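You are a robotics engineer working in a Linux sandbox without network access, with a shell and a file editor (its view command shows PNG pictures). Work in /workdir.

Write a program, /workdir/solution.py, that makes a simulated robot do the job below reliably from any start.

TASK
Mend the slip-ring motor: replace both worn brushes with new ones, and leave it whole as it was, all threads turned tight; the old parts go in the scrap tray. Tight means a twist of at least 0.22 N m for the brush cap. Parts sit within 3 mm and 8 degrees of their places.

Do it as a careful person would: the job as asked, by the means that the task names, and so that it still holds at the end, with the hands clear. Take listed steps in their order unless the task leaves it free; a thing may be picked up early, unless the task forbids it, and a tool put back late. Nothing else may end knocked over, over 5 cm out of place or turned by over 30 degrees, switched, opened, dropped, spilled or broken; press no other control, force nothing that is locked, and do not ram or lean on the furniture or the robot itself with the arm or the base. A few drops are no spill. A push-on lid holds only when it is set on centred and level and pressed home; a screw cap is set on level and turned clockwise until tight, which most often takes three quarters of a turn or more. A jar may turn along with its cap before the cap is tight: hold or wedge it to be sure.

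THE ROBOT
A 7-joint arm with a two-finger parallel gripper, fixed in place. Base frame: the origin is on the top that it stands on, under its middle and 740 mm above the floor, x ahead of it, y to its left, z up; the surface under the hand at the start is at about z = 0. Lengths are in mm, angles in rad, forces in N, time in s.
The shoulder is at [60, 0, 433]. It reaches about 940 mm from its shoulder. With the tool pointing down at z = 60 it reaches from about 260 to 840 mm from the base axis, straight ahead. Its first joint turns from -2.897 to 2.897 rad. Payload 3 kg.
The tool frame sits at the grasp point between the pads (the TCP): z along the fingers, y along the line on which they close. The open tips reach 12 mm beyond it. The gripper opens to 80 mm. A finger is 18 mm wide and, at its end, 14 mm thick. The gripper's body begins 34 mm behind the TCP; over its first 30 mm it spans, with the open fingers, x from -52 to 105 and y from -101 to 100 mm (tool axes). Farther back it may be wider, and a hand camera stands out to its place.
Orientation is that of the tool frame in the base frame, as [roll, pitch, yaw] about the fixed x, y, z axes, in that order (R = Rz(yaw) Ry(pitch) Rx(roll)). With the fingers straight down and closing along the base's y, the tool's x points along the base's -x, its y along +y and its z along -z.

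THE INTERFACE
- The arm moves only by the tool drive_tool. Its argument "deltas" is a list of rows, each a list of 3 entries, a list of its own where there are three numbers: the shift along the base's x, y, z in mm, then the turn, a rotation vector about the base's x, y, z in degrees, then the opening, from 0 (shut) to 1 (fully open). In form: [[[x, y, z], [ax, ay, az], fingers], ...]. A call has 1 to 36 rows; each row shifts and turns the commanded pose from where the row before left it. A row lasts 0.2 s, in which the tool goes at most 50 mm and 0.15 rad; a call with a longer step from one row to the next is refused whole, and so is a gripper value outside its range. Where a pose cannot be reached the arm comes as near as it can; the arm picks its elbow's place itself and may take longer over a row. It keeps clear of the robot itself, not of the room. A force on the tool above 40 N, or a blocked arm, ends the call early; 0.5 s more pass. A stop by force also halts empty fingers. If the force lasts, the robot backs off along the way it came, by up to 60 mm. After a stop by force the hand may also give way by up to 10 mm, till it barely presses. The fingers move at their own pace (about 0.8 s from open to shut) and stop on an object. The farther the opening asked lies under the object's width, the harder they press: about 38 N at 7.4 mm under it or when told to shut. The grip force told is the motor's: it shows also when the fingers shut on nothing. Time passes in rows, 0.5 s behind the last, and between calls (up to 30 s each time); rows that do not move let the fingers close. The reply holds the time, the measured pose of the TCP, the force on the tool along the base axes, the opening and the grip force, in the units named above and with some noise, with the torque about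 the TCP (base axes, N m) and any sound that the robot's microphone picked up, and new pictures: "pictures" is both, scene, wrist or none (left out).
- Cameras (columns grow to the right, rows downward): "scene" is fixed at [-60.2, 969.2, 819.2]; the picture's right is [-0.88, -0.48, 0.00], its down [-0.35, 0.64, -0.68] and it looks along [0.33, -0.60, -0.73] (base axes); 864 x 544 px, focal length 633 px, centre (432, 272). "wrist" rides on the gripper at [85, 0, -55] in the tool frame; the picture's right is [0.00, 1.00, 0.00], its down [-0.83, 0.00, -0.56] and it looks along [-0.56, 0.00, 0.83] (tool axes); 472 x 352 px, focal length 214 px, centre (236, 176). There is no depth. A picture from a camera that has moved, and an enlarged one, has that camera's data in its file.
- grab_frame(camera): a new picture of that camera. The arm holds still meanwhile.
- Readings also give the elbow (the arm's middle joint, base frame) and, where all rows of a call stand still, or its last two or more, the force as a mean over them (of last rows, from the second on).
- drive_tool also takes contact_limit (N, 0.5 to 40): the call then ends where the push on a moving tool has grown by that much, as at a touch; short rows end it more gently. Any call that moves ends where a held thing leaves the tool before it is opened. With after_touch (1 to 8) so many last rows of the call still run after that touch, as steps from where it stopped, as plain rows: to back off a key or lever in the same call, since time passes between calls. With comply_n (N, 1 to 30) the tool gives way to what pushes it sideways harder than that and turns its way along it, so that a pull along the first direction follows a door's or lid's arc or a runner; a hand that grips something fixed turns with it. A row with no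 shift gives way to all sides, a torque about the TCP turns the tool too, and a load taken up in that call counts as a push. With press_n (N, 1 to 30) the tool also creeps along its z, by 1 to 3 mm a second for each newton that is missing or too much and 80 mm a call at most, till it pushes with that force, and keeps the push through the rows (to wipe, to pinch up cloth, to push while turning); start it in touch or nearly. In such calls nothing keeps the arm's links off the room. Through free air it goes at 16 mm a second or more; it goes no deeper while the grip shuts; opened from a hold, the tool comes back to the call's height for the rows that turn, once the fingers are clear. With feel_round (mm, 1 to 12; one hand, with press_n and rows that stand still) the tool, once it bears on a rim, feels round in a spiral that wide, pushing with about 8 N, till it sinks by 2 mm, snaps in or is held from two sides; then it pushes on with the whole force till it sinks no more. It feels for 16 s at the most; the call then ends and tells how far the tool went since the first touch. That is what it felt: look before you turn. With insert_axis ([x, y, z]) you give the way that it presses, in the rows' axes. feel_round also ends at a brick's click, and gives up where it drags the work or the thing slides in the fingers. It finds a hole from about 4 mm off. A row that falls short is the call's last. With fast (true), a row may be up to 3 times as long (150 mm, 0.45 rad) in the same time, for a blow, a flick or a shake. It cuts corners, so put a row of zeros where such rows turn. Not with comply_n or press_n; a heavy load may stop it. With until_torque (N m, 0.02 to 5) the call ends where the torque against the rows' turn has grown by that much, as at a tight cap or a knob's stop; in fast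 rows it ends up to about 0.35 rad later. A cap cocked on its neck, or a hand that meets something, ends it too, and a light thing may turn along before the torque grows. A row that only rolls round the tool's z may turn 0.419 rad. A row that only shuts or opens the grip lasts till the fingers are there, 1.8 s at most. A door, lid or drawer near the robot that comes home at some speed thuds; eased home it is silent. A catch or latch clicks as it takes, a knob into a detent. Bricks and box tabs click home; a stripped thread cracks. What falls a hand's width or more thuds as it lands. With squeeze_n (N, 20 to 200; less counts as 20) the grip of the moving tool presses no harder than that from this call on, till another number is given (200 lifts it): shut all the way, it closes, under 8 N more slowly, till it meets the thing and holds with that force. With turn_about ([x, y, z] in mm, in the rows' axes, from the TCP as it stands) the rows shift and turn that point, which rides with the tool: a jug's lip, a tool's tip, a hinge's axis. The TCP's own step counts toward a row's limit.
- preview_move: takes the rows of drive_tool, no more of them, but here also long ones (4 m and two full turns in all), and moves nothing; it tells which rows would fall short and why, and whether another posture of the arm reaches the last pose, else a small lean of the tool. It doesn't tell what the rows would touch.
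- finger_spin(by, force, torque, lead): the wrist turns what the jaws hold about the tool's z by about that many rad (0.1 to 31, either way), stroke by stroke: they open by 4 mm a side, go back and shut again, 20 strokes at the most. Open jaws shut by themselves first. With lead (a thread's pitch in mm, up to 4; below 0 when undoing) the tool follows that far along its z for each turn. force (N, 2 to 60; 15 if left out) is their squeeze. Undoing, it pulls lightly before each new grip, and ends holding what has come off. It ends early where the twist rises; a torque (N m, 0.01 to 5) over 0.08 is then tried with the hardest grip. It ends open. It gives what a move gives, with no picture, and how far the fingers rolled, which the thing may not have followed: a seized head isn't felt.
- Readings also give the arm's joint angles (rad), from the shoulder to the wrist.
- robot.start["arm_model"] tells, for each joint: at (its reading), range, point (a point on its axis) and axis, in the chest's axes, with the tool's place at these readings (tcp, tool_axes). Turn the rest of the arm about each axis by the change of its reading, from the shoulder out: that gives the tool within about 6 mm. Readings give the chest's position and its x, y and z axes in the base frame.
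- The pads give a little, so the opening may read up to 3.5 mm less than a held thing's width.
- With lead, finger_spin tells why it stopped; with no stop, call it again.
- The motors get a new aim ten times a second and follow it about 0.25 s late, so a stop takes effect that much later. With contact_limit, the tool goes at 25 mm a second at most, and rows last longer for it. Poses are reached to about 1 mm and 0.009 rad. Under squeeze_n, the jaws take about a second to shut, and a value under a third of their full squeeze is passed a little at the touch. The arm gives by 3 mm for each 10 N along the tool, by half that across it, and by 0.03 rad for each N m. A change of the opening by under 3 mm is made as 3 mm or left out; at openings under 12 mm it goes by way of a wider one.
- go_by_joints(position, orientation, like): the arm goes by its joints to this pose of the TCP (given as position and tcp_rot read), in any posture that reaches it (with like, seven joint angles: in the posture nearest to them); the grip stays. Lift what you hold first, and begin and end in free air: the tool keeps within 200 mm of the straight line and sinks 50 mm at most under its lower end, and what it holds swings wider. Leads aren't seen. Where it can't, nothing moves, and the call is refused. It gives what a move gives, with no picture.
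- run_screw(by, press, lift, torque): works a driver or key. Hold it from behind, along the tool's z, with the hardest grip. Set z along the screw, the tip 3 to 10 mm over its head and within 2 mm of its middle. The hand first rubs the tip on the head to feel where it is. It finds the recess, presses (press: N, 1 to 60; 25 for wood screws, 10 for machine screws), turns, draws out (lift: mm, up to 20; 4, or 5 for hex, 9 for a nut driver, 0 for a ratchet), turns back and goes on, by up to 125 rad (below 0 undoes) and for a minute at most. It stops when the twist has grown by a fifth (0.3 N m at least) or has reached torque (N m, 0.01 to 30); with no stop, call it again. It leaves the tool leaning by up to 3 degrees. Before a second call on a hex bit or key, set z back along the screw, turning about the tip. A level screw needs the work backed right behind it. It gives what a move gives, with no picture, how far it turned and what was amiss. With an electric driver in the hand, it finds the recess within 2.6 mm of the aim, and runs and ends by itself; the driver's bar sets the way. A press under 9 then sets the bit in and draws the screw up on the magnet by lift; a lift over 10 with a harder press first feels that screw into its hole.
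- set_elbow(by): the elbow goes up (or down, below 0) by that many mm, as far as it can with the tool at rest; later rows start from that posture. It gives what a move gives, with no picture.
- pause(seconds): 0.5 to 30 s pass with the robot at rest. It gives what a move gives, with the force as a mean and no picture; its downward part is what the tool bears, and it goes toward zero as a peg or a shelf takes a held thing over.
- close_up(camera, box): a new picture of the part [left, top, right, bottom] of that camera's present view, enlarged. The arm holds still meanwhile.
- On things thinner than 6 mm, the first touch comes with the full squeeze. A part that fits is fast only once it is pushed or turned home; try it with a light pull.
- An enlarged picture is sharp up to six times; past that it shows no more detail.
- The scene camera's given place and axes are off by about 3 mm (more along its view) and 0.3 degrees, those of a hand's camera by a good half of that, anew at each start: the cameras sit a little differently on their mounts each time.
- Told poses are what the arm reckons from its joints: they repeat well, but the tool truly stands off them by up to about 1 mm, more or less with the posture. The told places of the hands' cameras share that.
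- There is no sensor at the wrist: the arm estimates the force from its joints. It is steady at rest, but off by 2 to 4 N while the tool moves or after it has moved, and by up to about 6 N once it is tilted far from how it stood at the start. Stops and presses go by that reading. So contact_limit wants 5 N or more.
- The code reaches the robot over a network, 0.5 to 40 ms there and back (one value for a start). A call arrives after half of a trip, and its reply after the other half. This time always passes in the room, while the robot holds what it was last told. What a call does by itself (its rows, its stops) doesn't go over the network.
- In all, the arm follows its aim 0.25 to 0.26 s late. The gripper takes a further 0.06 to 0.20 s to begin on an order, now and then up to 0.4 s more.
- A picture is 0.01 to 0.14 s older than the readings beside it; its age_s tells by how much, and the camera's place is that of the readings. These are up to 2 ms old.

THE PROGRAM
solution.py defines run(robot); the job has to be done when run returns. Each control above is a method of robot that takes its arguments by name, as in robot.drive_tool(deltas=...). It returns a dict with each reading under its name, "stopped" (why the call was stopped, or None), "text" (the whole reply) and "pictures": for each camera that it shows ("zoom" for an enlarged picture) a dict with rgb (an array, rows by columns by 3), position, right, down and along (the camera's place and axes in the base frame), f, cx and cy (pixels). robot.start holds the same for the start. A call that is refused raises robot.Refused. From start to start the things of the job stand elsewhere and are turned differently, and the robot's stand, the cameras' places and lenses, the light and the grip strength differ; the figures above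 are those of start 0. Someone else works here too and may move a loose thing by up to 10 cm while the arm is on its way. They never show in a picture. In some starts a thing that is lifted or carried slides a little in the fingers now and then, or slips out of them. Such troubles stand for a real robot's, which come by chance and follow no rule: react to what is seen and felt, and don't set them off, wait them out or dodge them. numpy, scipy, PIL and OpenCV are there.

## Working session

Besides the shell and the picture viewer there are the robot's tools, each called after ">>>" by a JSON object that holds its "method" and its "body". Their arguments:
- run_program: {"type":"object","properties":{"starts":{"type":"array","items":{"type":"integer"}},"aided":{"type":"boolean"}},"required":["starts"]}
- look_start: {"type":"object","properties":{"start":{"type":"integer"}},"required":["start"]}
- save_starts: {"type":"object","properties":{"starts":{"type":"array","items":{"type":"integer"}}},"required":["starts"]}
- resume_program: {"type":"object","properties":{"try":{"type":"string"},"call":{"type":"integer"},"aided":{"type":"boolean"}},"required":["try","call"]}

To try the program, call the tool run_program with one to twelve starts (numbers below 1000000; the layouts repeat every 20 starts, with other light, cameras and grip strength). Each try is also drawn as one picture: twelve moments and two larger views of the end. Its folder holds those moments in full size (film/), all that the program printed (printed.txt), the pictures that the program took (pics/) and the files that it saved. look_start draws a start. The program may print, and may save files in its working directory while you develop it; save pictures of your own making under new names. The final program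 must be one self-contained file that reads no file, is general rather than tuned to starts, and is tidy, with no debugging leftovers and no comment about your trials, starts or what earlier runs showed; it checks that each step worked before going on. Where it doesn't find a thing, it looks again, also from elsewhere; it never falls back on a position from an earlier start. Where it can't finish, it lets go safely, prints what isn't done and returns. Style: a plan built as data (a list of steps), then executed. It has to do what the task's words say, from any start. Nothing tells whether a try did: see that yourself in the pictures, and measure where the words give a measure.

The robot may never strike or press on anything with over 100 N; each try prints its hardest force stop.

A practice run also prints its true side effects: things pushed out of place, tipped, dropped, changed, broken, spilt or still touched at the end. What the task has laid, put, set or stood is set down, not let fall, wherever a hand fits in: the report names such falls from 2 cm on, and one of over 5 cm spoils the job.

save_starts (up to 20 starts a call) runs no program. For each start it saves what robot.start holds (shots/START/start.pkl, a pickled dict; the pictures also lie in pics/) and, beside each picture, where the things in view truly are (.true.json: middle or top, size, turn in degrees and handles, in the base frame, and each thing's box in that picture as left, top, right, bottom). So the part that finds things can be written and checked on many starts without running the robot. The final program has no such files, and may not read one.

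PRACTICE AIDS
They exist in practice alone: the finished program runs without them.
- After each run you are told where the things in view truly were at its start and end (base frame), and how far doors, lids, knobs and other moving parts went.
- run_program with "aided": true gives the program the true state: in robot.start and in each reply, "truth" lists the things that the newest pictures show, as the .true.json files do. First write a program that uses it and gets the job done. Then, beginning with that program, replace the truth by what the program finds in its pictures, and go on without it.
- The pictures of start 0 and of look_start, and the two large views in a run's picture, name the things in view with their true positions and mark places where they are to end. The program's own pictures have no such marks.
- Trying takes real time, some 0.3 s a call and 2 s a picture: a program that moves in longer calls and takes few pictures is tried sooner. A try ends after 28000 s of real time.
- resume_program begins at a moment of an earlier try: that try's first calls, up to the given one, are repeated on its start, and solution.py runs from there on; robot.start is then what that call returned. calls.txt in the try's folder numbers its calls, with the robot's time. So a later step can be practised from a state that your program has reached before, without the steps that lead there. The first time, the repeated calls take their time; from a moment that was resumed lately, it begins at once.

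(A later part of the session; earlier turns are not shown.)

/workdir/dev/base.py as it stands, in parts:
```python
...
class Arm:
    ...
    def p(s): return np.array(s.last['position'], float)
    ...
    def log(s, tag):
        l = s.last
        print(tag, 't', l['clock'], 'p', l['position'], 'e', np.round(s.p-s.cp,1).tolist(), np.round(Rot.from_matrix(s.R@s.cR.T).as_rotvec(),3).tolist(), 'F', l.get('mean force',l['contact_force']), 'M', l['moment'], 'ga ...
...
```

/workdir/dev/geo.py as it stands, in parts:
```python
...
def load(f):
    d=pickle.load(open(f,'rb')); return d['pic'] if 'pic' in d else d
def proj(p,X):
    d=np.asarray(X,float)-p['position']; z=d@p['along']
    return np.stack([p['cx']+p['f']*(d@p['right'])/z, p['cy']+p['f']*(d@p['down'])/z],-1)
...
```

>>> {"method": "save_starts", "body": {"starts": [80,81,82,83,84,85,86,87,88,89,90,91,92,93,94,95,96,97,98,99]}}

```text
shots/80: start.pkl, pics/000_scene.true.json, pics/000_wrist.true.json
shots/81: start.pkl, pics/000_scene.true.json, pics/000_wrist.true.json
shots/82: start.pkl, pics/000_scene.true.json, pics/000_wrist.true.json
shots/83: start.pkl, pics/000_scene.true.json, pics/000_wrist.true.json
shots/84: start.pkl, pics/000_scene.true.json, pics/000_wrist.true.json
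shots/85: start.pkl, pics/000_scene.true.json, pics/000_wrist.true.json
shots/86: start.pkl, pics/000_scene.true.json, pics/000_wrist.true.json
shots/87: start.pkl, pics/000_scene.true.json, pics/000_wrist.true.json
shots/88: start.pkl, pics/000_scene.true.json, pics/000_wrist.true.json
shots/89: start.pkl, pics/000_scene.true.json, pics/000_wrist.true.json
shots/90: start.pkl, pics/000_scene.true.json, pics/000_wrist.true.json
shots/91: start.pkl, pics/000_scene.true.json, pics/000_wrist.true.json
shots/92: start.pkl, pics/000_scene.true.json, pics/000_wrist.true.json
shots/93: start.pkl, pics/000_scene.true.json, pics/000_wrist.true.json
shots/94: start.pkl, pics/000_scene.true.json, pics/000_wrist.true.json
shots/95: start.pkl, pics/000_scene.true.json, pics/000_wrist.true.json
shots/96: start.pkl, pics/000_scene.true.json, pics/000_wrist.true.json
shots/97: start.pkl, pics/000_scene.true.json, pics/000_wrist.true.json
shots/98: start.pkl, pics/000_scene.true.json, pics/000_wrist.true.json
shots/99: start.pkl, pics/000_scene.true.json, pics/000_wrist.true.json
```

```bash
cd /workdir; cat > dev/t2.py <<'EOF'
import pickle,json,numpy as np
from PIL import Image
lay={}
for s in range(100):
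    d=pickle.load(open(f'shots/{s}/start.pkl','rb'))
    th=sum((json.load(open(f'shots/{s}/pics/000_{c}.true.json'))['things'] for c in ('scene','wrist')),[])
    cap=[t for t in th if t['name']=='brush cap']
    if not cap: print(s,'no cap'); continue
    cap=cap[0]; C=np.array(cap['centre'][:2]); a=np.radians(cap['yaw']+180); u=np.array([np.cos(a),np.sin(a)]); v=np.array([-u[1],u[0]])
    f=lambda p: tuple(np.round([(np.array(p[:2])-C)@u,(np.array(p[:2])-C)@v]).astype(int).tolist())
    L=lay.setdefault(s%20,dict(cap=set(),leaf=set(),tray=set(),new=set(),cam=[],hand=[]))
    L['cap'].add((tuple(C.tolist()),cap['yaw'],f([0,0])))
    for t in th:
        if t['name']=='leaflet': L['leaf'].add((f(t['centre']),(t['yaw']-cap['yaw']+180)%360-180))
        if t['name']=='scrap tray': L['tray'].add(f(t.get('top',t.get('centre'))))
        if t['name']=='new brush': L['new'].add(f(t['centre']))
    L['cam'].append(np.round(d['pictures']['scene']['position']).astype(int).tolist()); L['hand'].append(np.round(d['position']).astype(int).tolist())
for k,L in lay.items(): print(k,L['cap'],L['leaf'],L['tray'],len(L['new']))
print(lay[0]['cam'],lay[0]['hand'])
ims=[pickle.load(open(f'shots/{s}/start.pkl','rb'))['pictures']['scene']['rgb'] for s in range(100)]
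m=np.array([i.reshape(-1,3).mean(0) for i in ims]); 
pick=[m.sum(1).argmin(),m.sum(1).argmax(),(m[:,0]/m[:,2]).argmin(),(m[:,0]/m[:,2]).argmax(),(m[:,1]/(m[:,0]+m[:,2])).argmin(),(m[:,1]/(m[:,0]+m[:,2])).argmax()]
print(pick)
Image.fromarray(np.vstack([np.hstack([ims[i] for i in pick[:3]]),np.hstack([ims[i] for i in pick[3:]])])).resize((1555,653)).save('pics/a.png')
EOF
python3 dev/t2.py
```

```text
0 {((310.0, 380.0), -90.0, (-380, 310))} {((68, -192), -1.0)} {(330, 30)} 2
1 {((360.0, 430.0), -90.0, (-430, 360))} {((-18, -260), -18.0)} {(330, 30)} 2
2 {((360.0, 380.0), -90.0, (-380, 360))} set() {(330, 30)} 2
3 {((360.0, 330.0), -90.0, (-330, 360))} {((-12, -236), 5.0)} {(330, 30)} 2
4 {((260.0, 430.0), -90.0, (-430, 260))} {((135, -193), -5.0)} {(330, 30)} 2
5 {((360.0, 280.0), -90.0, (-280, 360))} {((-24, -254), 6.0)} {(330, 30)} 2
6 {((360.0, 280.0), -90.0, (-280, 360))} {((-39, -255), 5.0)} {(330, 30)} 2
7 {((260.0, 430.0), -90.0, (-430, 260))} {((14, -268), 6.0)} {(330, 30)} 2
8 {((310.0, 430.0), -90.0, (-430, 310))} {((110, -228), -20.0)} {(330, 30)} 2
9 {((523.0, 14.0), -135.0, (-380, 360))} {((42, -253), 14.0)} {(330, 30)} 3
10 {((310.0, 380.0), -90.0, (-380, 310))} {((54, -250), 4.0)} {(330, 30)} 2
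11 {((360.0, 280.0), -90.0, (-280, 360))} {((92, -219), -6.0)} {(330, 30)} 2
12 {((310.0, 280.0), -90.0, (-280, 310))} {((92, -205), -10.0)} {(330, 30)} 2
13 {((587.0, -78.0), -45.0, (470, 360))} {((-85, -225), 16.0)} {(330, 30)} 2
14 {((360.0, 330.0), -90.0, (-330, 360))} {((-57, -267), 9.0)} {(330, 30)} 2
15 {((360.0, 280.0), -90.0, (-280, 360))} {((-116, -239), -1.0)} {(330, 30)} 2
16 {((330.0, -260.0), -180.0, (-330, 260)), ((330.0, -260.0), 180.0, (-330, 260))} {((-102, -193), -4.0)} {(330, 30)} 2
17 {((360.0, 280.0), -90.0, (-280, 360))} {((-51, -283), -2.0)} {(330, 30)} 2
18 {((230.0, -310.0), 180.0, (-230, 310)), ((230.0, -310.0), -180.0, (-230, 310))} {((62, -233), 1.0)} {(330, 30)} 2
19 {((330.0, -260.0), -180.0, (-330, 260)), ((330.0, -260.0), 180.0, (-330, 260))} {((113, -238), 18.0)} {(330, 30)} 2
[[-60, 969, 819], [-496, 1253, 1420], [-98, 102, 886], [-111, 1106, 632], [-47, 1129, 645]] [[310, 308, 342], [-6, 520, 386], [357, 305, 420], [219, 354, 346], [233, 462, 410]]
[np.int64(87), np.int64(68), np.int64(28), np.int64(53), np.int64(39), np.int64(28)]
```

View /workdir/pics/a.png

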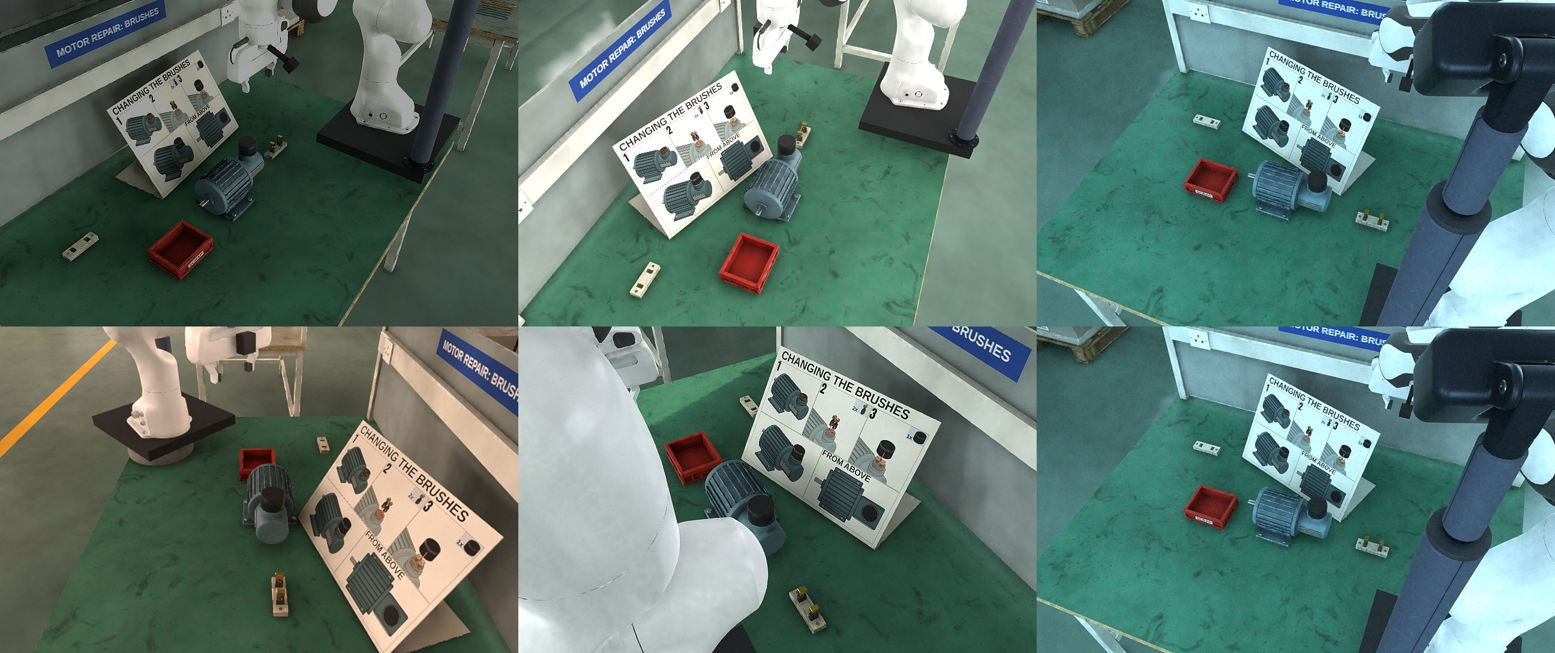

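```bash
cd /workdir; cat > dev/t3.py <<'EOF'
import sys; sys.path.insert(0,'dev')
from geo import *
def draw(p,C,u,sc=1):
    u=np.array(u+[0.]);z=np.array([0,0,1.]);v=np.cross(z,u);C=np.array(C+[0.])
    im=cv2.resize(p['rgb'],None,fx=sc,fy=sc,interpolation=cv2.INTER_CUBIC)
    t=np.linspace(0,2*np.pi,60)[:,None]
    def pl(X,c=(255,255,0)): cv2.polylines(im,[np.int32((proj(p,X)*sc-.5)*16)],False,c,1,cv2.LINE_AA,4)
    for uu,r in ((-42,36),(42,60),(195,58),(222,7)): pl(C+uu*u+70*z+r*(np.cos(t)*v+np.sin(t)*z))
    for zz,r in ((152,27),(119,27),(105,27)): pl(C+zz*z+r*(np.cos(t)*v+np.sin(t)*u),(255,0,255))
    pl(C+np.array([[70,70],[165,70],[165,-70],[70,-70],[70,70]])@np.array([u,v])+8*z,(0,255,255))
    L=np.array([502,448,0]);a=np.radians(-1);lu=np.array([-np.sin(a),np.cos(a),0]);lv=np.cross(z,lu)
    pl(np.array([L+210*lu+96*lv,L-210*lu+96*lv,L-210*lu-94*lv+265*z,L+210*lu-94*lv+265*z,L+210*lu+96*lv]),(255,0,0))
    return im
a=draw(load('runs/002_start0/leaf.pkl'),[310,380],[0,1.])
b=draw(load('runs/002_start0/w_cap.pkl'),[310,378],[0,1.],2)[:544,80:]
Image.fromarray(np.hstack([a,b])).save('pics/a.png')
import json
def chroma(p,X):
    uv=proj(p,X).astype(int); h,w=p['rgb'].shape[:2]
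    ok=(uv[:,0]>=0)&(uv[:,0]<w)&(uv[:,1]>=0)&(uv[:,1]<h)
    if ok.mean()<.9: return np.full(2,np.nan)
    c=p['rgb'][uv[ok,1],uv[ok,0]]+4.
    return np.median(np.log(c[:,[0,2]]/c[:,[1]]),0)
for cam in ('scene','wrist'):
  rows=[]
  for s in range(100):
    d=pickle.load(open(f'shots/{s}/start.pkl','rb')); p=d['pictures'][cam]
    th=json.load(open(f'shots/{s}/pics/000_{cam}.true.json'))['things']
    cap=[t for t in th if t['name']=='brush cap']
    if not cap: continue
    C=np.array(cap[0]['centre']);C[2]=0; a=np.radians(cap[0]['yaw']+180); u=np.array([np.cos(a),np.sin(a),0]); v=np.array([-u[1],u[0],0]);z=np.array([0,0,1.])
    rg=np.random.default_rng(0).uniform(-1,1,(200,2))
    c=p['rgb'].reshape(-1,3)+4.; ab=np.log(c[:,[0,2]]/c[:,[1]])
    g=(ab[:,0]<-.35)&(ab[:,1]<-.05); tab=np.median(ab[g],0)
    l=c.sum(1); ok=c.max(1)<250; wh=np.median(ab[ok&(l>np.percentile(l[ok],95))],0)
    rows.append([tab,wh,chroma(p,C+152*z+rg[:,:1]*15*u+rg[:,1:]*15*v),chroma(p,C+125*z+(120+rg[:,:1]*50)*u+rg[:,1:]*20*v)])
  r=np.array(rows); np.set_printoptions(precision=2,suppress=True)
  print(cam,len(r),'table,white,cap,motor\n mean',np.nanmean(r,0).ravel(),'\n sd',np.nanstd(r,0).ravel(),'\n sd|table',np.nanstd(r-r[:,:1],0).ravel(),'\n sd|white',np.nanstd(r-r[:,1:2],0).ravel(), '\n range table',r[:,0].min(0),r[:,0].max(0))
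EOF
python3 dev/t3.py
```

```text
scene 100 table,white,cap,motor
 mean [-0.52 -0.25 -0.   -0.06 -0.03 -0.05 -0.25  0.03] 
 sd [0.05 0.04 0.04 0.04 0.05 0.04 0.05 0.04] 
 sd|table [0.   0.   0.02 0.02 0.03 0.02 0.02 0.01] 
 sd|white [0.02 0.02 0.   0.   0.02 0.02 0.02 0.02] 
 range table [-0.79 -0.35] [-0.38 -0.12]
wrist 100 table,white,cap,motor
 mean [-0.51 -0.25  0.   -0.06 -0.02 -0.05 -0.22  0.02] 
 sd [0.04 0.04 0.03 0.04 0.04 0.04 0.07 0.05] 
 sd|table [0.   0.   0.03 0.02 0.02 0.01 0.05 0.02] 
 sd|white [0.03 0.02 0.   0.   0.03 0.03 0.05 0.03] 
 range table [-0.63 -0.35] [-0.42 -0.15]
```

View /workdir/pics/a.png

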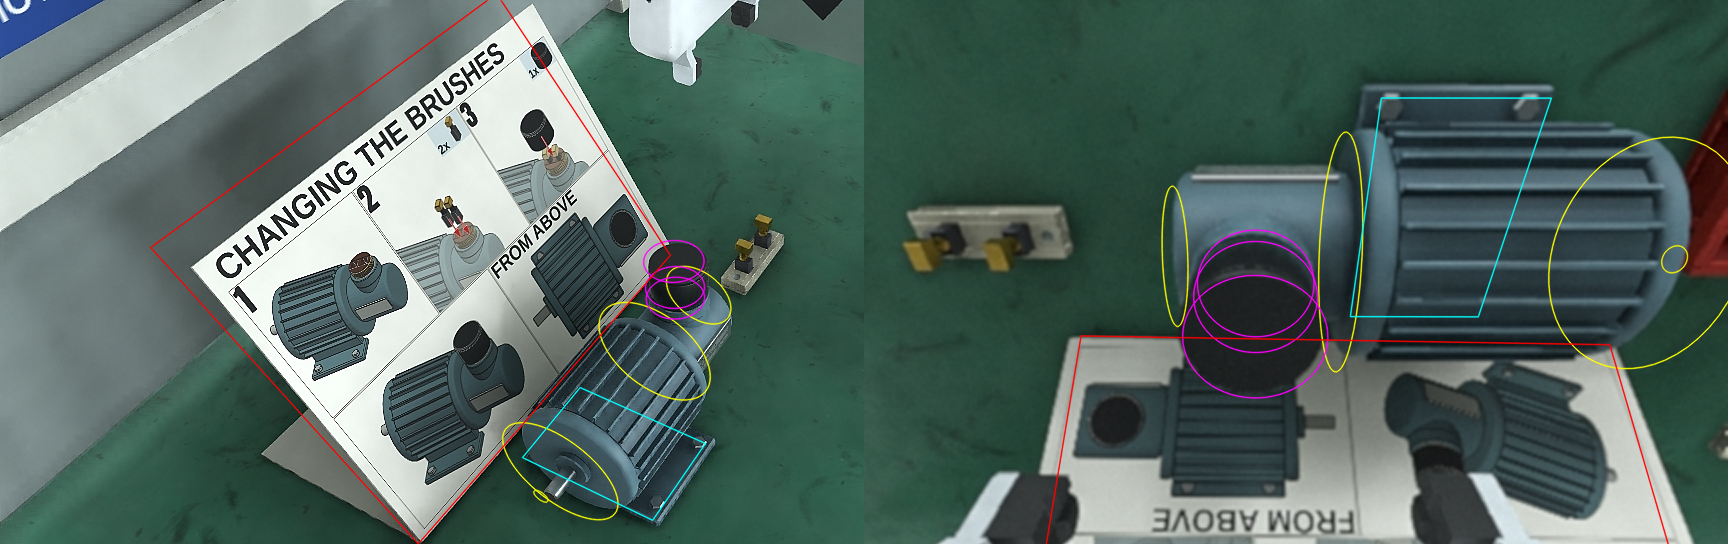

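```bash
cd /workdir; cat > dev/p1_head.py <<'EOF'
"""Change both brushes of the slip-ring motor.

Lengths are in mm, angles in rad. Things are found by their colours and then placed exactly by fitting
their edges in enlarged pictures of the hand camera, which is first calibrated on the fingers.
"""
import itertools

import cv2
import numpy as np
from scipy import ndimage
from scipy.spatial.transform import Rotation

X, Y, Z = np.eye(3)

# The hand, in tool axes.
FULL_OPENING = 80.0
FINGER_TIP, FINGER_HALF_WIDTH, FINGER_THICKNESS = 12.0, 9.0, 14.0
PAD_FRONT, PAD_TOP, PAD_THICKNESS = 8.5, -8.0, 8.2      # where the dark pad meets the white finger

# The parts. The motor's frame lies on the bench under the cap, with x towards the shaft.
CAP_RADIUS, CAP_HEIGHT, CAP_SEATED_TOP, THREAD_PITCH = 27.0, 33.0, 152.0, 2.0
HOLDER_RADIUS, HOLDER_TOP, SLOT_OFFSET = 22.0, 131.0, 10.0
MOTOR_AXIS_HEIGHT = 66.0
MOTOR_DRUMS = ((-43, 50, 41), (48, 184, 61), (184, 218, 8))     # from x, to x, radius
BRUSH_THICKNESS, BRUSH_WIDTH, BRUSH_LENGTH, HEAD_HEIGHT, CARBON_LENGTH = 10.0, 16.0, 46.0, 9.0, 26.0
BRUSH_TOP_IN_MOTOR, BRUSH_TOP_IN_RACK = 148.0, 50.0
TRAY_SIZE, TRAY_RIM, TRAY_FLOOR = (120.0, 100.0), 40.0, 6.0
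LEAFLET_WIDTH, LEAFLET_HEIGHT, LEAFLET_LEAN = 420.0, 262.0, 150.0


class Trouble(Exception):
    """A step did not work out."""


# ---------------------------------------------------------------- geometry

def unit(v):
    return v / np.linalg.norm(v, axis=-1, keepdims=True)


def wrap(angle):
    return (angle + np.pi) % (2 * np.pi) - np.pi


def turn(rotation_vector):
    return Rotation.from_rotvec(rotation_vector).as_matrix()


def heading_of(v):
    return np.arctan2(v[1], v[0])


def at_height(point, z):
    return np.array([point[0], point[1], z])


def grid(*axes):
    return np.stack(np.meshgrid(*axes, indexing="ij"), -1).reshape(-1, len(axes)).astype(float)


def hanging(heading, tilt=0.0):
    """Axes with z down and x at the heading; a tilt swings z towards the heading and raises x."""
    return turn(Z * heading) @ np.diag([1.0, -1.0, -1.0]) @ turn(Y * tilt)


class Pose:
    """A frame: origin p, and axes as the columns of R."""

    def __init__(self, p, R=np.eye(3)):
        self.p, self.R = np.array(p, float), R

    def __call__(self, points):
        return np.asarray(points, float) @ self.R.T + self.p

    def __matmul__(self, other):
        return Pose(self(other.p), self.R @ other.R)

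    def inverse(self):
        return Pose(-self.p @ self.R, self.R.T)

    def shifted(self, by):
        return Pose(self.p + by, self.R)

    @property
    def heading(self):
        """The heading of x, also where a hanging frame is tilted about its y."""
        return heading_of(np.cross(self.R[:, 1], Z * np.sign(self.R[2, 2])))


def on_bench(point, heading):
    return Pose(at_height(point, 0), turn(Z * heading))


def box_distance(points, low, high):
    outside = np.maximum(np.asarray(low) - points, points - np.asarray(high))
    return np.linalg.norm(np.maximum(outside, 0), axis=-1) + np.minimum(outside.max(-1), 0)


def cylinder_distance(radial, along, radius, start, end):
    return box_distance(np.stack([radial, along], -1), (-radius, start), (radius, end))
EOF
cat > dev/p2_vision.py <<'EOF'


# ---------------------------------------------------------------- pictures

def white_gains(rgb):
    """Channel gains that make the brightest unclipped parts of a whole picture neutral."""
    pixels = rgb.reshape(-1, 3).astype(float)
    pixels = pixels[pixels.max(1) < 250]
    level = pixels.sum(1)
    white = np.median(pixels[level >= np.percentile(level, 95)], 0)
    return white.mean() / white


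class View:
    """A white-balanced picture with its camera."""

    def __init__(self, picture, gains, shift=0.0):
        self.rgb = (picture["rgb"] * gains).astype(np.float32)
        self.eye = np.asarray(picture["position"], float) + shift
        self.axes = np.array([picture["right"], picture["down"], picture["along"]], float)
        self.focal = picture["f"]
        self.centre = np.array([picture["cx"], picture["cy"]]) - 0.5
        self.size = np.array(self.rgb.shape[1::-1])
        smooth = cv2.GaussianBlur(self.rgb, (0, 0), 0.8) + 4
        self.level = smooth.mean(2)
        self.red = np.log(smooth[..., 0] / smooth[..., 1])
        self.blue = np.log(smooth[..., 2] / smooth[..., 1])

    def project(self, points):
        local = (np.asarray(points, float) - self.eye) @ self.axes.T
        return self.centre + self.focal * local[..., :2] / np.maximum(local[..., 2:], 1e-3)

    def on_level(self, pixels, z):
        """Where the rays through these pixels meet the height z."""
        rays = (np.asarray(pixels, float) - self.centre) / self.focal @ self.axes[:2] + self.axes[2]
        return self.eye + rays * (z - self.eye[2]) / np.minimum(rays[..., 2:], -1e-3)

    def contains(self, pixels, margin=0):
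        return ((pixels >= margin) & (pixels <= self.size - 1 - margin)).all(-1)

    def sample(self, image, points, outside=0.0):
        """The image's values where these points show."""
        pixels = self.project(points)
        index = np.rint(np.clip(pixels, 0, self.size - 1)).astype(int)
        return np.where(self.contains(pixels), image[index[..., 1], index[..., 0]], outside)

    def mask(self, colour):
        red, blue = self.red, self.blue
        if colour == "bench":
            return (red < -0.3) & (blue < -0.03)
        if colour == "motor":
            return (red < -0.1) & (red > -0.5) & (blue > 0.02) & (blue < 0.25)
        if colour == "tray":
            return (red > 0.65) & (blue > -0.3)
        if colour == "brass":
            return (red > -0.2) & (red < 0.45) & (blue < -0.6)
        if colour == "holder":
            return (red > 0.15) & (red < 0.65) & (blue > -0.35)
        if colour == "rust":
            return (red > 0.05) & (red < 0.5) & (blue < -0.12)
        bench = self.mask("bench")
        bench_level = np.median(self.level[bench] if bench.any() else self.level)
        neutral = (np.abs(red) < 0.15) & (np.abs(blue) < 0.17)
        if colour == "white":
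            return neutral & (self.level > 1.45 * bench_level)
        return neutral & (self.level < {"dark": 1.25, "black": 0.85}[colour] * bench_level)

    def blobs(self, mask, z, smallest, largest):
        """The outlines at the height z of the mask's patches within these areas (mm2), largest first."""
        found = []
        for contour in cv2.findContours(mask.astype(np.uint8), cv2.RETR_EXTERNAL, cv2.CHAIN_APPROX_NONE)[0]:
            outline = self.on_level(contour[:, 0], z)[:, :2].astype(np.float32)
            area = cv2.contourArea(outline)
            if smallest < area < largest:
                found.append((area, outline))
        return [outline for _, outline in sorted(found, key=lambda item: -item[0])]


def rectangle_round(outline):
    """The middle, the long side's heading, and the length and width of the tightest rectangle."""
    middle, (a, b), degrees = cv2.minAreaRect(outline)
    return np.array(middle), np.radians(degrees + (90 if b > a else 0)), max(a, b), min(a, b)


# ---------------------------------------------------------------- edge fitting
# A shape maps the eye's place in a thing's frame to its visible edges: rows of point and tangent.

def line(start, end, count):
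    start, end = np.array(start, float), np.array(end, float)
    along = (np.arange(count)[:, None] + 0.5) / count
    return np.hstack([start + along * (end - start), np.tile(unit(end - start), (count, 1))])


def circle(radius, z, count=72):
    a = np.arange(count) * 2 * np.pi / count
    c, s, zero = np.cos(a), np.sin(a), np.zeros(count)
    return np.stack([radius * c, radius * s, zero + z, -s, c, zero], 1)


def unhidden(edges, eye, boxes):
    """The edges that none of the boxes (low corner, high corner) hides."""
    points = edges[:, :3]
    ray = unit(eye - points) + 1e-9
    seen = np.ones(len(edges), bool)
    for low, high in boxes:
        a, b = (np.asarray(low) - points) / ray, (np.asarray(high) - points) / ray
        seen &= np.maximum(a, b).min(1) < np.maximum(np.minimum(a, b).max(1), 0) + 0.05
    return edges[seen]


def box_edges(low, high, spacing=1.2):
    edges = []
    for axis in range(3):
        for corner in itertools.product(*[(low[i],) if i == axis else (low[i], high[i]) for i in range(3)]):
            start, way = np.array(corner, float), np.eye(3)[axis]
            length = high[axis] - low[axis]
            edges.append(line(start + way, start + way * (length - 1), min(12, int(length / spacing))))
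    return np.vstack(edges)


def finger_shape(gap):
    def shape(eye):
        edges = []
        for y in (gap / 2 + PAD_THICKNESS) * np.array([-1, 1]):
            edges += [line((PAD_FRONT, y, PAD_TOP + 2), (PAD_FRONT, y, 8), 16),
                      line((PAD_FRONT - 2, y, PAD_TOP), (2 - PAD_FRONT, y, PAD_TOP), 16)]
        return np.vstack(edges)
    return shape


def cap_shape(eye):
    """The cap's outline. Its frame lies in the middle of its top, with z towards the open end."""
    reach = np.hypot(eye[0], eye[1])
    edges = []
    for z, radius, end_seen in ((0.6, CAP_RADIUS - 0.4, eye[2] < 0), (CAP_HEIGHT, CAP_RADIUS, eye[2] > CAP_HEIGHT)):
        rim = circle(radius, z)
        edges.append(rim[(rim[:, :2] @ eye[:2] > radius ** 2) != end_seen])
    if reach > CAP_RADIUS:
        for angle in heading_of(eye) + np.arccos(CAP_RADIUS / reach) * np.array([-1, 1]):
            foot = CAP_RADIUS * np.array([np.cos(angle), np.sin(angle), 0])
            edges.append(line(foot + 2 * Z, foot + (CAP_HEIGHT - 2) * Z, 8))
    return np.vstack(edges)


def contrast(view, pixels, normals, reach):
    """How sharply the colour changes at each half pixel across each edge point, on a scale from 0 to 1."""
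    steps = np.arange(-reach - 0.5, reach + 0.6, 0.5)
    image = cv2.GaussianBlur(view.rgb, (0, 0), 1.0)
    across = pixels[:, None] + steps[:, None] * normals[:, None]
    tangents = normals[:, None, ::-1] * [1, -1]
    colours = np.mean([cv2.remap(image, (across + k * tangents).astype(np.float32), None, cv2.INTER_LINEAR,
                                 borderMode=cv2.BORDER_REPLICATE) for k in (-2, 0, 2)], 0)
    change = colours[:, 2:] - colours[:, :-2]
    grey = change.mean(2, keepdims=True)
    strength = np.linalg.norm(grey + 2 * (change - grey), axis=2)
    level = ndimage.uniform_filter1d(colours.mean(2), 41, axis=1, mode="nearest")[:, 1:-1]
    strength /= level + 20
    return strength / (strength + 0.08)


def fit_edges(views, shape, pose, moves):
    """Shift and turn the pose within the moves (rows of shift and rotation vector) till its edges match.

    Returns the pose and the share of the edge points that lie on an edge of the pictures.
    """
    moves = np.array(moves, float)
    random = np.random.default_rng(0)
    share = 0.0
    for spread in (1.0, 0.5, 0.2, 0, 0, 0):
        seen = []
        for view in views:
            edges = shape(pose.inverse()(view.eye))
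            points, tangents = pose(edges[:, :3]), edges[:, 3:] @ pose.R.T
            inside = view.contains(view.project(points), 4)
            points, tangents = points[inside], tangents[inside]
            pixels = view.project(points)
            normals = unit(view.project(points + 0.1 * tangents) - pixels)[:, ::-1] * [1, -1]
            flow = moves[:, None, :3] + np.cross(moves[:, None, 3:], points - pose.p)
            slopes = ((view.project(points + 0.01 * flow) - pixels) * normals).sum(2).T * 100
            if len(points):
                seen.append((view, pixels, normals, slopes))
        if not seen:
            return pose, 0.0
        slopes = np.vstack([item[3] for item in seen])
        reach = int(np.clip(spread * np.abs(slopes).sum(1).max(), 3, 120))
        profiles = np.vstack([contrast(*item[:3], reach) for item in seen])
        rows = np.arange(len(slopes))
        if spread:
            blur = max(1.0, spread * np.linalg.norm(slopes, axis=1).mean() / 6)
            profiles = ndimage.gaussian_filter1d(profiles, blur, axis=1)
            step = np.zeros(len(moves))
            for scale, count in ((1, 8000), (0.3, 1500), (0.1, 500)):
                trials = np.clip(step + scale * spread * random.uniform(-1, 1, (count, len(moves))), -spread, spread)
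                index = np.clip(np.rint(2 * (trials @ slopes.T + reach)).astype(int), 0, 4 * reach)
                step = trials[profiles[rows, index].mean(1).argmax()]
        else:
            peak = profiles[:, 1:-1].argmax(1) + 1
            before, best, after = (profiles[rows, peak + k] for k in (-1, 0, 1))
            sharp = (best >= np.maximum(before, after)) & (best > 0.25)
            offset = (peak + np.clip(0.5 * (before - after) / (before - 2 * best + after - 1e-9), -1, 1)) / 2 - reach
            step = np.zeros(len(moves))
            for _ in range(5):
                weight = sharp * best / (1 + (offset - slopes @ step) ** 2)
                step = np.linalg.solve(slopes.T * weight @ slopes + 20 * np.eye(len(moves)), slopes.T * weight @ offset)
            share = np.mean(sharp & (np.abs(offset - slopes @ step) < 2))
        move = step @ moves
        pose = Pose(pose.p + move[:3], turn(move[3:]) @ pose.R)
    return pose, share


def shifts(*vectors):
    return [np.r_[v, 0, 0, 0] for v in vectors]


def turns(*vectors):
    return [np.r_[0, 0, 0, v] for v in vectors]
EOF
cat > dev/lib.py <<'EOF'
import glob,json,pickle,os
from PIL import Image
for _f in sorted(glob.glob('/workdir/dev/p[0-9]_*.py')): exec(compile(open(_f).read(),_f,'exec'))
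np.set_printoptions(precision=2,suppress=True,linewidth=170)
def ld(f):
    d=pickle.load(open(f,'rb')); return d
def tool_of(pic):
    A=np.array([pic['right'],pic['down'],pic['along']]); T=np.array([[0,1,0],[-0.8276,0,-0.5614],[-0.5614,0,0.8276]])
    R=A.T@T; R=Rotation.from_matrix(R).as_matrix(); return Pose(np.array(pic['position'])-R@[85,0,-55],R)
def overlay(view,shape,pose,sc=1,im=None,col=(255,0,255)):
    if im is None: im=cv2.resize(np.clip(view.rgb,0,255).astype(np.uint8),None,fx=sc,fy=sc,interpolation=cv2.INTER_CUBIC)
    e=shape(pose.inverse()(view.eye))
    for p in (view.project(pose(e[:,:3]))+.5)*sc-.5:
        if np.abs(p).max()<5000: cv2.circle(im,(int(round(p[0]*8)),int(round(p[1]*8))),8,col,-1,cv2.LINE_AA,3)
    return im
def sheet(ims,cols,name='pics/a.png'):
    h=max(i.shape[0] for i in ims);w=max(i.shape[1] for i in ims)
    M=np.zeros((h*((len(ims)+cols-1)//cols),w*cols,3),np.uint8)
    for k,i in enumerate(ims): M[k//cols*h:k//cols*h+i.shape[0],k%cols*w:k%cols*w+i.shape[1]]=i
    Image.fromarray(M).save(name)
def start(s):
    d=pickle.load(open(f'/workdir/shots/{s}/start.pkl','rb'))
    d['things']=sum((json.load(open(f'/workdir/shots/{s}/pics/000_{c}.true.json'))['things'] for c in ('scene','wrist')),[])
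    return d
EOF
cat > dev/t4.py <<'EOF'
exec(open('dev/lib.py').read())
import time
out=[];ims=[]
t=time.time()
for s in range(100):
    d=start(s); p=d['pictures']['wrist']; v=View(p,white_gains(p['rgb'])); T=tool_of(p)
    F,q=fit_edges([v],finger_shape(d['finger_gap']),T,shifts(*(5*T.R.T)))
    out.append([*T.inverse()(F.p),q,d['finger_gap']])
    if s<2: ims.append(overlay(v,finger_shape(d['finger_gap']),F,3)[660:930,250:1150])
out=np.array(out); print(time.time()-t); print(out[:6],out.mean(0),out.std(0),out.min(0),out.max(0),sep='\n')
a=ld('runs/009_start0/fl.pkl');b=ld('runs/009_start0/fr.pkl'); T=tool_of(a['pic']);print(T.p,a['pos'],a['gap'])
vs=[View(x['pic'],np.ones(3)) for x in (a,b)]
F,q=fit_edges(vs,finger_shape(a['gap']),T,shifts(*(5*T.R.T))); print(T.inverse()(F.p),q)
sheet(ims+[np.hstack([overlay(v,finger_shape(a['gap']),F) for v in vs])],1)
v=View(ld('runs/002_start0/leaf.pkl')['pic'],np.ones(3)); print(v.on_level([[191,267],[532,4]],262),v.on_level([[420,540],[668,243],[262,455]],0))
EOF
python3 dev/t4.py
```

```text
4.167567253112793
[[ 3.38 -2.58  0.29  1.   80.1 ]
 [ 1.35  0.46  3.4   1.   79.9 ]
 [-0.48  1.37  4.86  0.98 80.  ]
 [ 1.62  2.2   2.52  1.   80.  ]
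 [ 0.77  1.87  0.75  0.98 80.  ]
 [ 0.51  0.82  6.    0.98 80.  ]]
[ 1.77  0.09  2.3   0.98 80.  ]
[1.44 1.24 1.84 0.02 0.07]
[-2.06 -4.11 -2.87  0.94 79.9 ]
[ 5.29  2.76  6.    1.   80.2 ]
[307.8  380.   241.76] [309.0, 380.9, 240.6] 79.7
[ 3.8  -2.55  0.06] 0.90625
[[559.47 655.2  262.  ]
 [552.91 231.93 262.  ]] [[410.18 655.94   0.  ]
 [413.94 224.2    0.  ]
 [598.16 655.34   0.  ]]
```

View /workdir/pics/a.png

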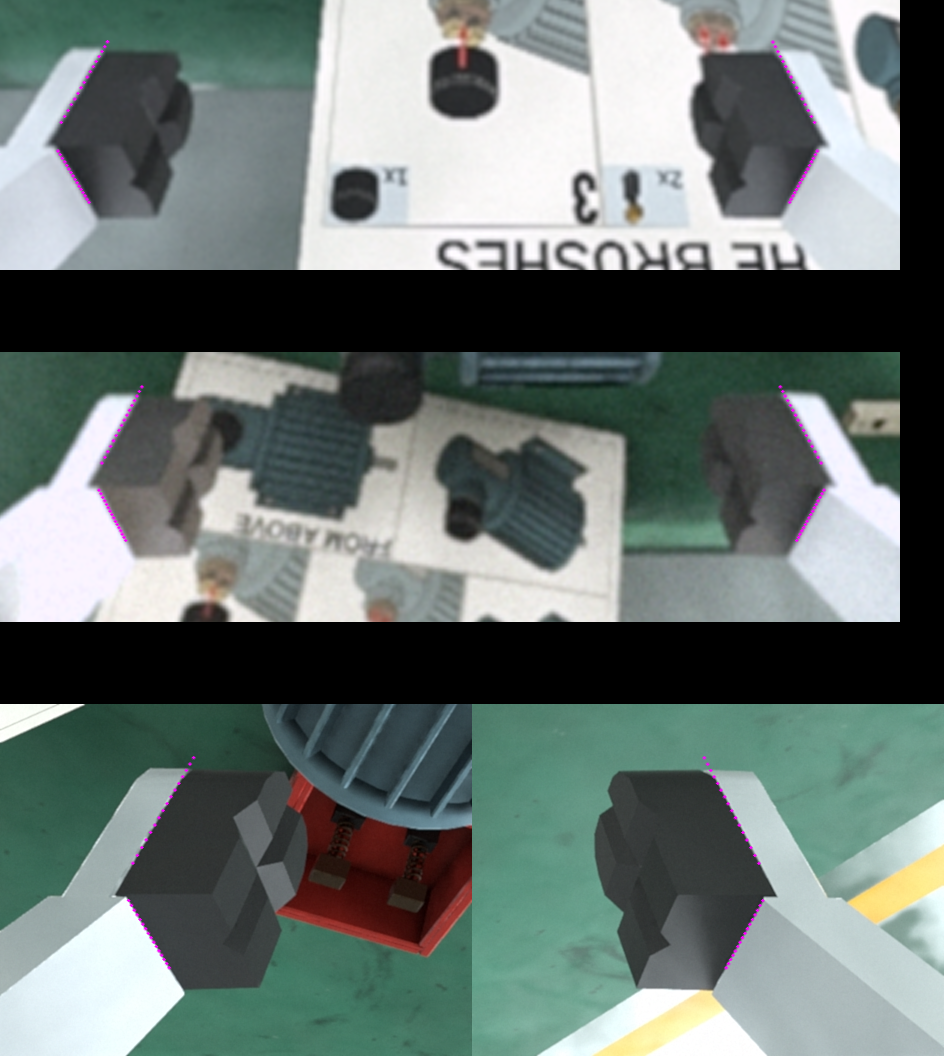

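```bash
cd /workdir; python3 - <<'EOF'
import re
s=open('dev/p1_head.py').read()
s=s.replace("PAD_FRONT, PAD_TOP, PAD_THICKNESS = 8.5, -8.0, 8.2      # where the dark pad meets the white finger",
"PAD_FRONT, PAD_TOP = 8.8, -6.0\nPAD_SEAM_FRONT, PAD_SEAM_TOP = 9.2, 7.9     # how far behind the pad's face it meets the white finger")
s=s.replace("420.0, 262.0, 150.0","425.0, 262.0, 145.0")
open('dev/p1_head.py','w').write(s)
s=open('dev/p2_vision.py').read()
a=s.index("        for y in (gap / 2 + PAD_THICKNESS)"); b=s.index("        return np.vstack(edges)",a)
s=s[:a]+'''        for side in (-1, 1):
            front, top = side * (gap / 2 + PAD_SEAM_FRONT), side * (gap / 2 + PAD_SEAM_TOP)
            edges += [line((PAD_FRONT, front, PAD_TOP + 2), (PAD_FRONT, front, 8), 16),
                      line((PAD_FRONT - 2, top, PAD_TOP), (2 - PAD_FRONT, top, PAD_TOP), 16)]
'''+s[b:]
open('dev/p2_vision.py','w').write(s)
EOF
cat >> dev/lib.py <<'EOF'
def told(pos,rot): return Pose(pos,Rotation.from_euler('xyz',rot).as_matrix())
EOF
cat > dev/t4.py <<'EOF'
exec(open('dev/lib.py').read())
out=[]
for s in range(100):
    d=start(s); p=d['pictures']['wrist']; v=View(p,white_gains(p['rgb'])); T=told(d['position'],d['tcp_rot'])
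    F,q=fit_edges([v],finger_shape(d['finger_gap']),T,shifts(*(8*T.R.T)))
    N=tool_of(p)
    out.append([*T.inverse()(F.p),q,*T.inverse()(N.p),*N.inverse()(F.p),*(1000*Rotation.from_matrix(T.R.T@N.R).as_rotvec())])
out=np.array(out); print(out[:4],out.mean(0),out.std(0),out.min(0),out.max(0),sep='\n'); print(np.corrcoef(out[:,[0,1,2,4,5,6]].T)[:3,3:])
a=ld('runs/009_start0/fl.pkl');b=ld('runs/009_start0/fr.pkl'); T=told(a['pos'],a['rot'])
vs=[View(x['pic'],np.ones(3)) for x in (a,b)]
F,q=fit_edges(vs,finger_shape(a['gap']),T,shifts(*(8*T.R.T))); print(T.inverse()(F.p),q)
for n in ('007_start0/g0','007_start0/gn','007_start0/ln','007_start0/hov'):
    a=ld(f'runs/{n}.pkl');T=told(a['pos'],a['rot'])
    F,q=fit_edges([View(a['pic'],np.ones(3))],finger_shape(a['gap']),T,shifts(*(8*T.R.T))); print(a['gap'],T.inverse()(F.p),q)
EOF
python3 dev/t4.py
```

```text
[[ 2.81 -3.85 -3.09  1.    1.2  -1.25 -1.1   1.61 -2.6  -1.99  0.9  -0.   -0.72]
 [ 0.01  1.68 -0.07  1.    0.4   1.22 -1.17 -0.38  0.45  1.1   0.58 -2.   -0.32]
 [-2.55  2.5   1.33  1.   -0.23  1.14 -1.2  -2.31  1.36  2.53 -0.18 -0.78  1.96]
 [ 7.67  1.25 -0.61  0.81  0.95 -0.81 -0.79  6.72  2.06  0.17 -0.   -0.    0.3 ]]
[ 0.54  0.28 -1.04  0.99  0.12  0.14 -0.99  0.41  0.13 -0.05 -0.1  -1.13  0.06]
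[1.99 1.34 1.88 0.04 0.91 0.92 0.24 2.04 1.17 1.89 0.98 1.12 1.21]
[-3.48 -3.85 -6.33  0.77 -1.79 -1.6  -1.6  -3.91 -2.6  -5.15 -2.6  -4.16 -3.8 ]
[ 7.67  3.83  2.45  1.    1.57  1.71 -0.38  7.7   2.79  3.68  2.21  1.36  2.8 ]
[[ 0.17 -0.02  0.17]
 [-0.07  0.52  0.07]
 [-0.13  0.08  0.02]]
[ 2.17 -1.05 -3.36] 1.0
30.3 [ 2.57 -1.31 -3.27] 1.0
30.3 [ 3.37 -1.24 -3.27] 1.0
15.5 [ 3.02 -1.23 -3.25] 1.0
15.5 [ 3.25 -1.27 -3.35] 1.0
```

```bash
cd /workdir; python3 - <<'EOF'
s=open('dev/p2_vision.py').read()
s=s.replace('''class View:
    """A white-balanced picture with its camera."""

    def __init__(self, picture, gains, shift=0.0):
        self.rgb = (picture["rgb"] * gains).astype(np.float32)
        self.eye = np.asarray(picture["position"], float) + shift
        self.axes = np.array([picture["right"], picture["down"], picture["along"]], float)
''','''def camera_pose(picture):
    axes = np.array([picture["right"], picture["down"], picture["along"]], float)
    return Pose(picture["position"], Rotation.from_matrix(axes.T).as_matrix())


class View:
    """A white-balanced picture with its camera."""

    def __init__(self, picture, gains, camera):
        self.rgb = (picture["rgb"] * gains).astype(np.float32)
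        self.eye, self.axes = camera.p, camera.R.T
''')
s=s.replace('''            edges += [line((PAD_FRONT, front, PAD_TOP + 2), (PAD_FRONT, front, 8), 16),
                      line((PAD_FRONT - 2, top, PAD_TOP), (2 - PAD_FRONT, top, PAD_TOP), 16)]
''','''            edges += [line((PAD_FRONT, front, PAD_TOP + 2), (PAD_FRONT, front, 8), 16),
                      line((PAD_FRONT - 2, top, PAD_TOP), (2 - PAD_FRONT, top, PAD_TOP), 16)]
''')
open('dev/p2_vision.py','w').write(s)
EOF
cat >> dev/lib.py <<'EOF'
_a=np.arctan2(85,125); MOUNT=Pose([85,0,-55],np.array([[0,1,0],[-np.cos(_a),0,-np.sin(_a)],[-np.sin(_a),0,np.cos(_a)]]).T)
EOF
cat > dev/t4.py <<'EOF'
exec(open('dev/lib.py').read())
out=[]
T=Pose([0,0,0])
for s in range(100):
    d=start(s); p=d['pictures']['wrist']; v=View(p,white_gains(p['rgb']),MOUNT)
    F,q=fit_edges([v],finger_shape(d['finger_gap']),T,shifts(*(5*T.R.T)))
    F,q=fit_edges([v],finger_shape(d['finger_gap']),F,shifts(*(1*T.R.T)))
    out.append([*F.p,q])
out=np.array(out); print(out[:4],out.mean(0),out.std(0),out.min(0),out.max(0),sep='\n')
a=ld('runs/009_start0/fl.pkl');b=ld('runs/009_start0/fr.pkl')
vs=[View(x['pic'],np.ones(3),MOUNT) for x in (a,b)]
F,q=fit_edges(vs,finger_shape(a['gap']),T,shifts(*(5*T.R.T))); print(F.p,q)
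for n in ('007_start0/g0','007_start0/g1','007_start0/gn','007_start0/ln','007_start0/hov','007_start0/l0','007_start0/tray','002_start0/w_br','002_start0/w_cap','005_start0/w1'):
    a=ld(f'runs/{n}.pkl')
    F,q=fit_edges([View(a['pic'],np.ones(3),MOUNT)],finger_shape(a['gap']),T,shifts(*(5*T.R.T))); 
    t=told(a['pos'],a['rot']); c=camera_pose(a['pic']); m=t@MOUNT
    print(n,a['gap'],F.p,q,c.p-m.p,1000*Rotation.from_matrix(c.R@m.R.T).as_rotvec())
EOF
python3 dev/t4.py
```

```text
[[ 1.55 -2.59 -2.09  1.  ]
 [-0.44  0.47  0.99  1.  ]
 [-2.37  1.37  2.44  1.  ]
 [-0.26  2.19  0.11  1.  ]]
[ 0.    0.13 -0.14  1.  ]
[1.5  1.17 1.89 0.  ]
[-3.98 -2.59 -5.24  1.  ]
[4.18 2.77 3.58 1.  ]
[ 1.94 -2.57 -2.32] 1.0
007_start0/g0 30.3 [ 1.79 -2.57 -2.14] 1.0 [-1.22 -0.73  1.23] [-1.25 -0.41  0.71]
007_start0/g1 30.4 [ 2.02 -2.56 -2.29] 1.0 [-1.31 -1.06  1.22] [-2.02 -0.6  -0.02]
007_start0/gn 30.3 [ 2.07 -2.57 -2.27] 1.0 [-1.35 -1.21  1.13] [-1.65  0.11 -0.33]
007_start0/ln 15.5 [ 2.09 -2.56 -2.28] 1.0 [-1.35 -0.87  1.05] [-1.02  0.19 -0.37]
007_start0/hov 15.5 [ 2.2  -2.56 -2.31] 1.0 [-1.2  -1.01  1.13] [-1.02  1.17  0.45]
007_start0/l0 15.5 [ 1.97 -2.57 -2.16] 1.0 [-1.12 -0.63  1.53] [-1.3  -0.33  0.62]
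007_start0/tray 30.3 [ 1.61 -2.58 -2.02] 1.0 [-1.61 -0.96  1.22] [-2.02 -0.19 -0.44]
002_start0/w_br 80.1 [ 1.55 -2.6  -2.08] 1.0 [-1.21 -0.67  1.43] [-1.04  0.07  0.3 ]
002_start0/w_cap 80.1 [ 1.57 -2.59 -2.1 ] 1.0 [-1.41 -0.92  1.23] [-1.69 -0.59  0.6 ]
005_start0/w1 79.7 [ 1.67 -2.58 -2.13] 1.0 [-1.41 -1.29  0.87] [-2.07 -0.46 -0.4 ]
```

```bash
cd /workdir; sed -i 's/^PAD_FRONT, PAD_TOP = 8.8, -6.0/PAD_FRONT, PAD_TOP = 9.2, -6.35/' dev/p1_head.py
cat >> dev/lib.py <<'EOF'
def rect(view,pose,half,res,gridmm=None):
    n=int(2*half/res); g=(np.arange(n)-n/2+.5)*res
    P=pose(np.stack(np.broadcast_arrays(g[:,None],g[None,:],0*g[None,:]),-1))
    im=cv2.remap(np.clip(view.rgb,0,255).astype(np.uint8),view.project(P).astype(np.float32),None,cv2.INTER_CUBIC)
    if gridmm:
        for k in np.arange(-(half//gridmm)*gridmm,half,gridmm):
            for j in np.arange(-(half//gridmm)*gridmm,half,gridmm):
                cv2.circle(im,(int(round(k/res+n/2-.5)),int(round(j/res+n/2-.5))),1,(255,0,0) if k==0 or j==0 else (255,255,255),-1)
    return im
EOF
cat > dev/t5.py <<'EOF'
exec(open('dev/lib.py').read())
M=MOUNT.shifted(-np.array([1.6,-2.57,-1.95]))
def V(n):
    a=ld(f'runs/{n}.pkl'); T=told(a['pos'],a['rot']); return View(a['pic'],np.ones(3),T@M),T
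e0,_=V('007_start0/e0'); e1,_=V('007_start0/e1')
H=on_bench([310,380],np.pi/2)
for r in (21.5,21.75,22,22.25):
    for vs in ([e0],[e1],[e0,e1]):
        F,q=fit_edges(vs,lambda e:circle(r,131),H,shifts(3*X,3*Y,3*Z)); print(r,F.p,round(q,2),end=' | ')
    print()
F,q=fit_edges([e0,e1],lambda e:circle(22,131),H,shifts(3*X,3*Y,3*Z))
top=F.shifted(131*Z)
ims=[rect(e0,top,24,0.07,2),rect(e1,top,24,0.07,2)]
ln,T=V('007_start0/ln'); l0,T0=V('007_start0/l0')
front=lambda T:T@Pose([5.5,0,22],np.array([[0,0,1],[0,1,0],[-1,0,0]]).T)
ims+=[rect(ln,front(T),24,0.07,2),rect(l0,front(T0),24,0.07,2)]
sheet(ims,2)
EOF
python3 dev/t5.py
```

```text
21.5 [309.38 375.89   3.18] 0.88 | 21.5 [309.17 379.59   1.69] 1.0 | 21.5 [309.23 379.37   0.05] 0.54 | 
21.75 [309.41 376.82   2.03] 0.88 | 21.75 [309.2  379.75   0.52] 1.0 | 21.75 [309.32 379.6   -0.49] 0.76 | 
22 [309.44 377.76   0.88] 0.88 | 22 [309.23 379.91  -0.64] 1.0 | 22 [309.33 379.89  -0.94] 0.94 | 
22.25 [309.46 378.67  -0.25] 0.88 | 22.25 [309.26 380.08  -1.8 ] 1.0 | 22.25 [309.32 380.09  -1.53] 0.8 | 
```

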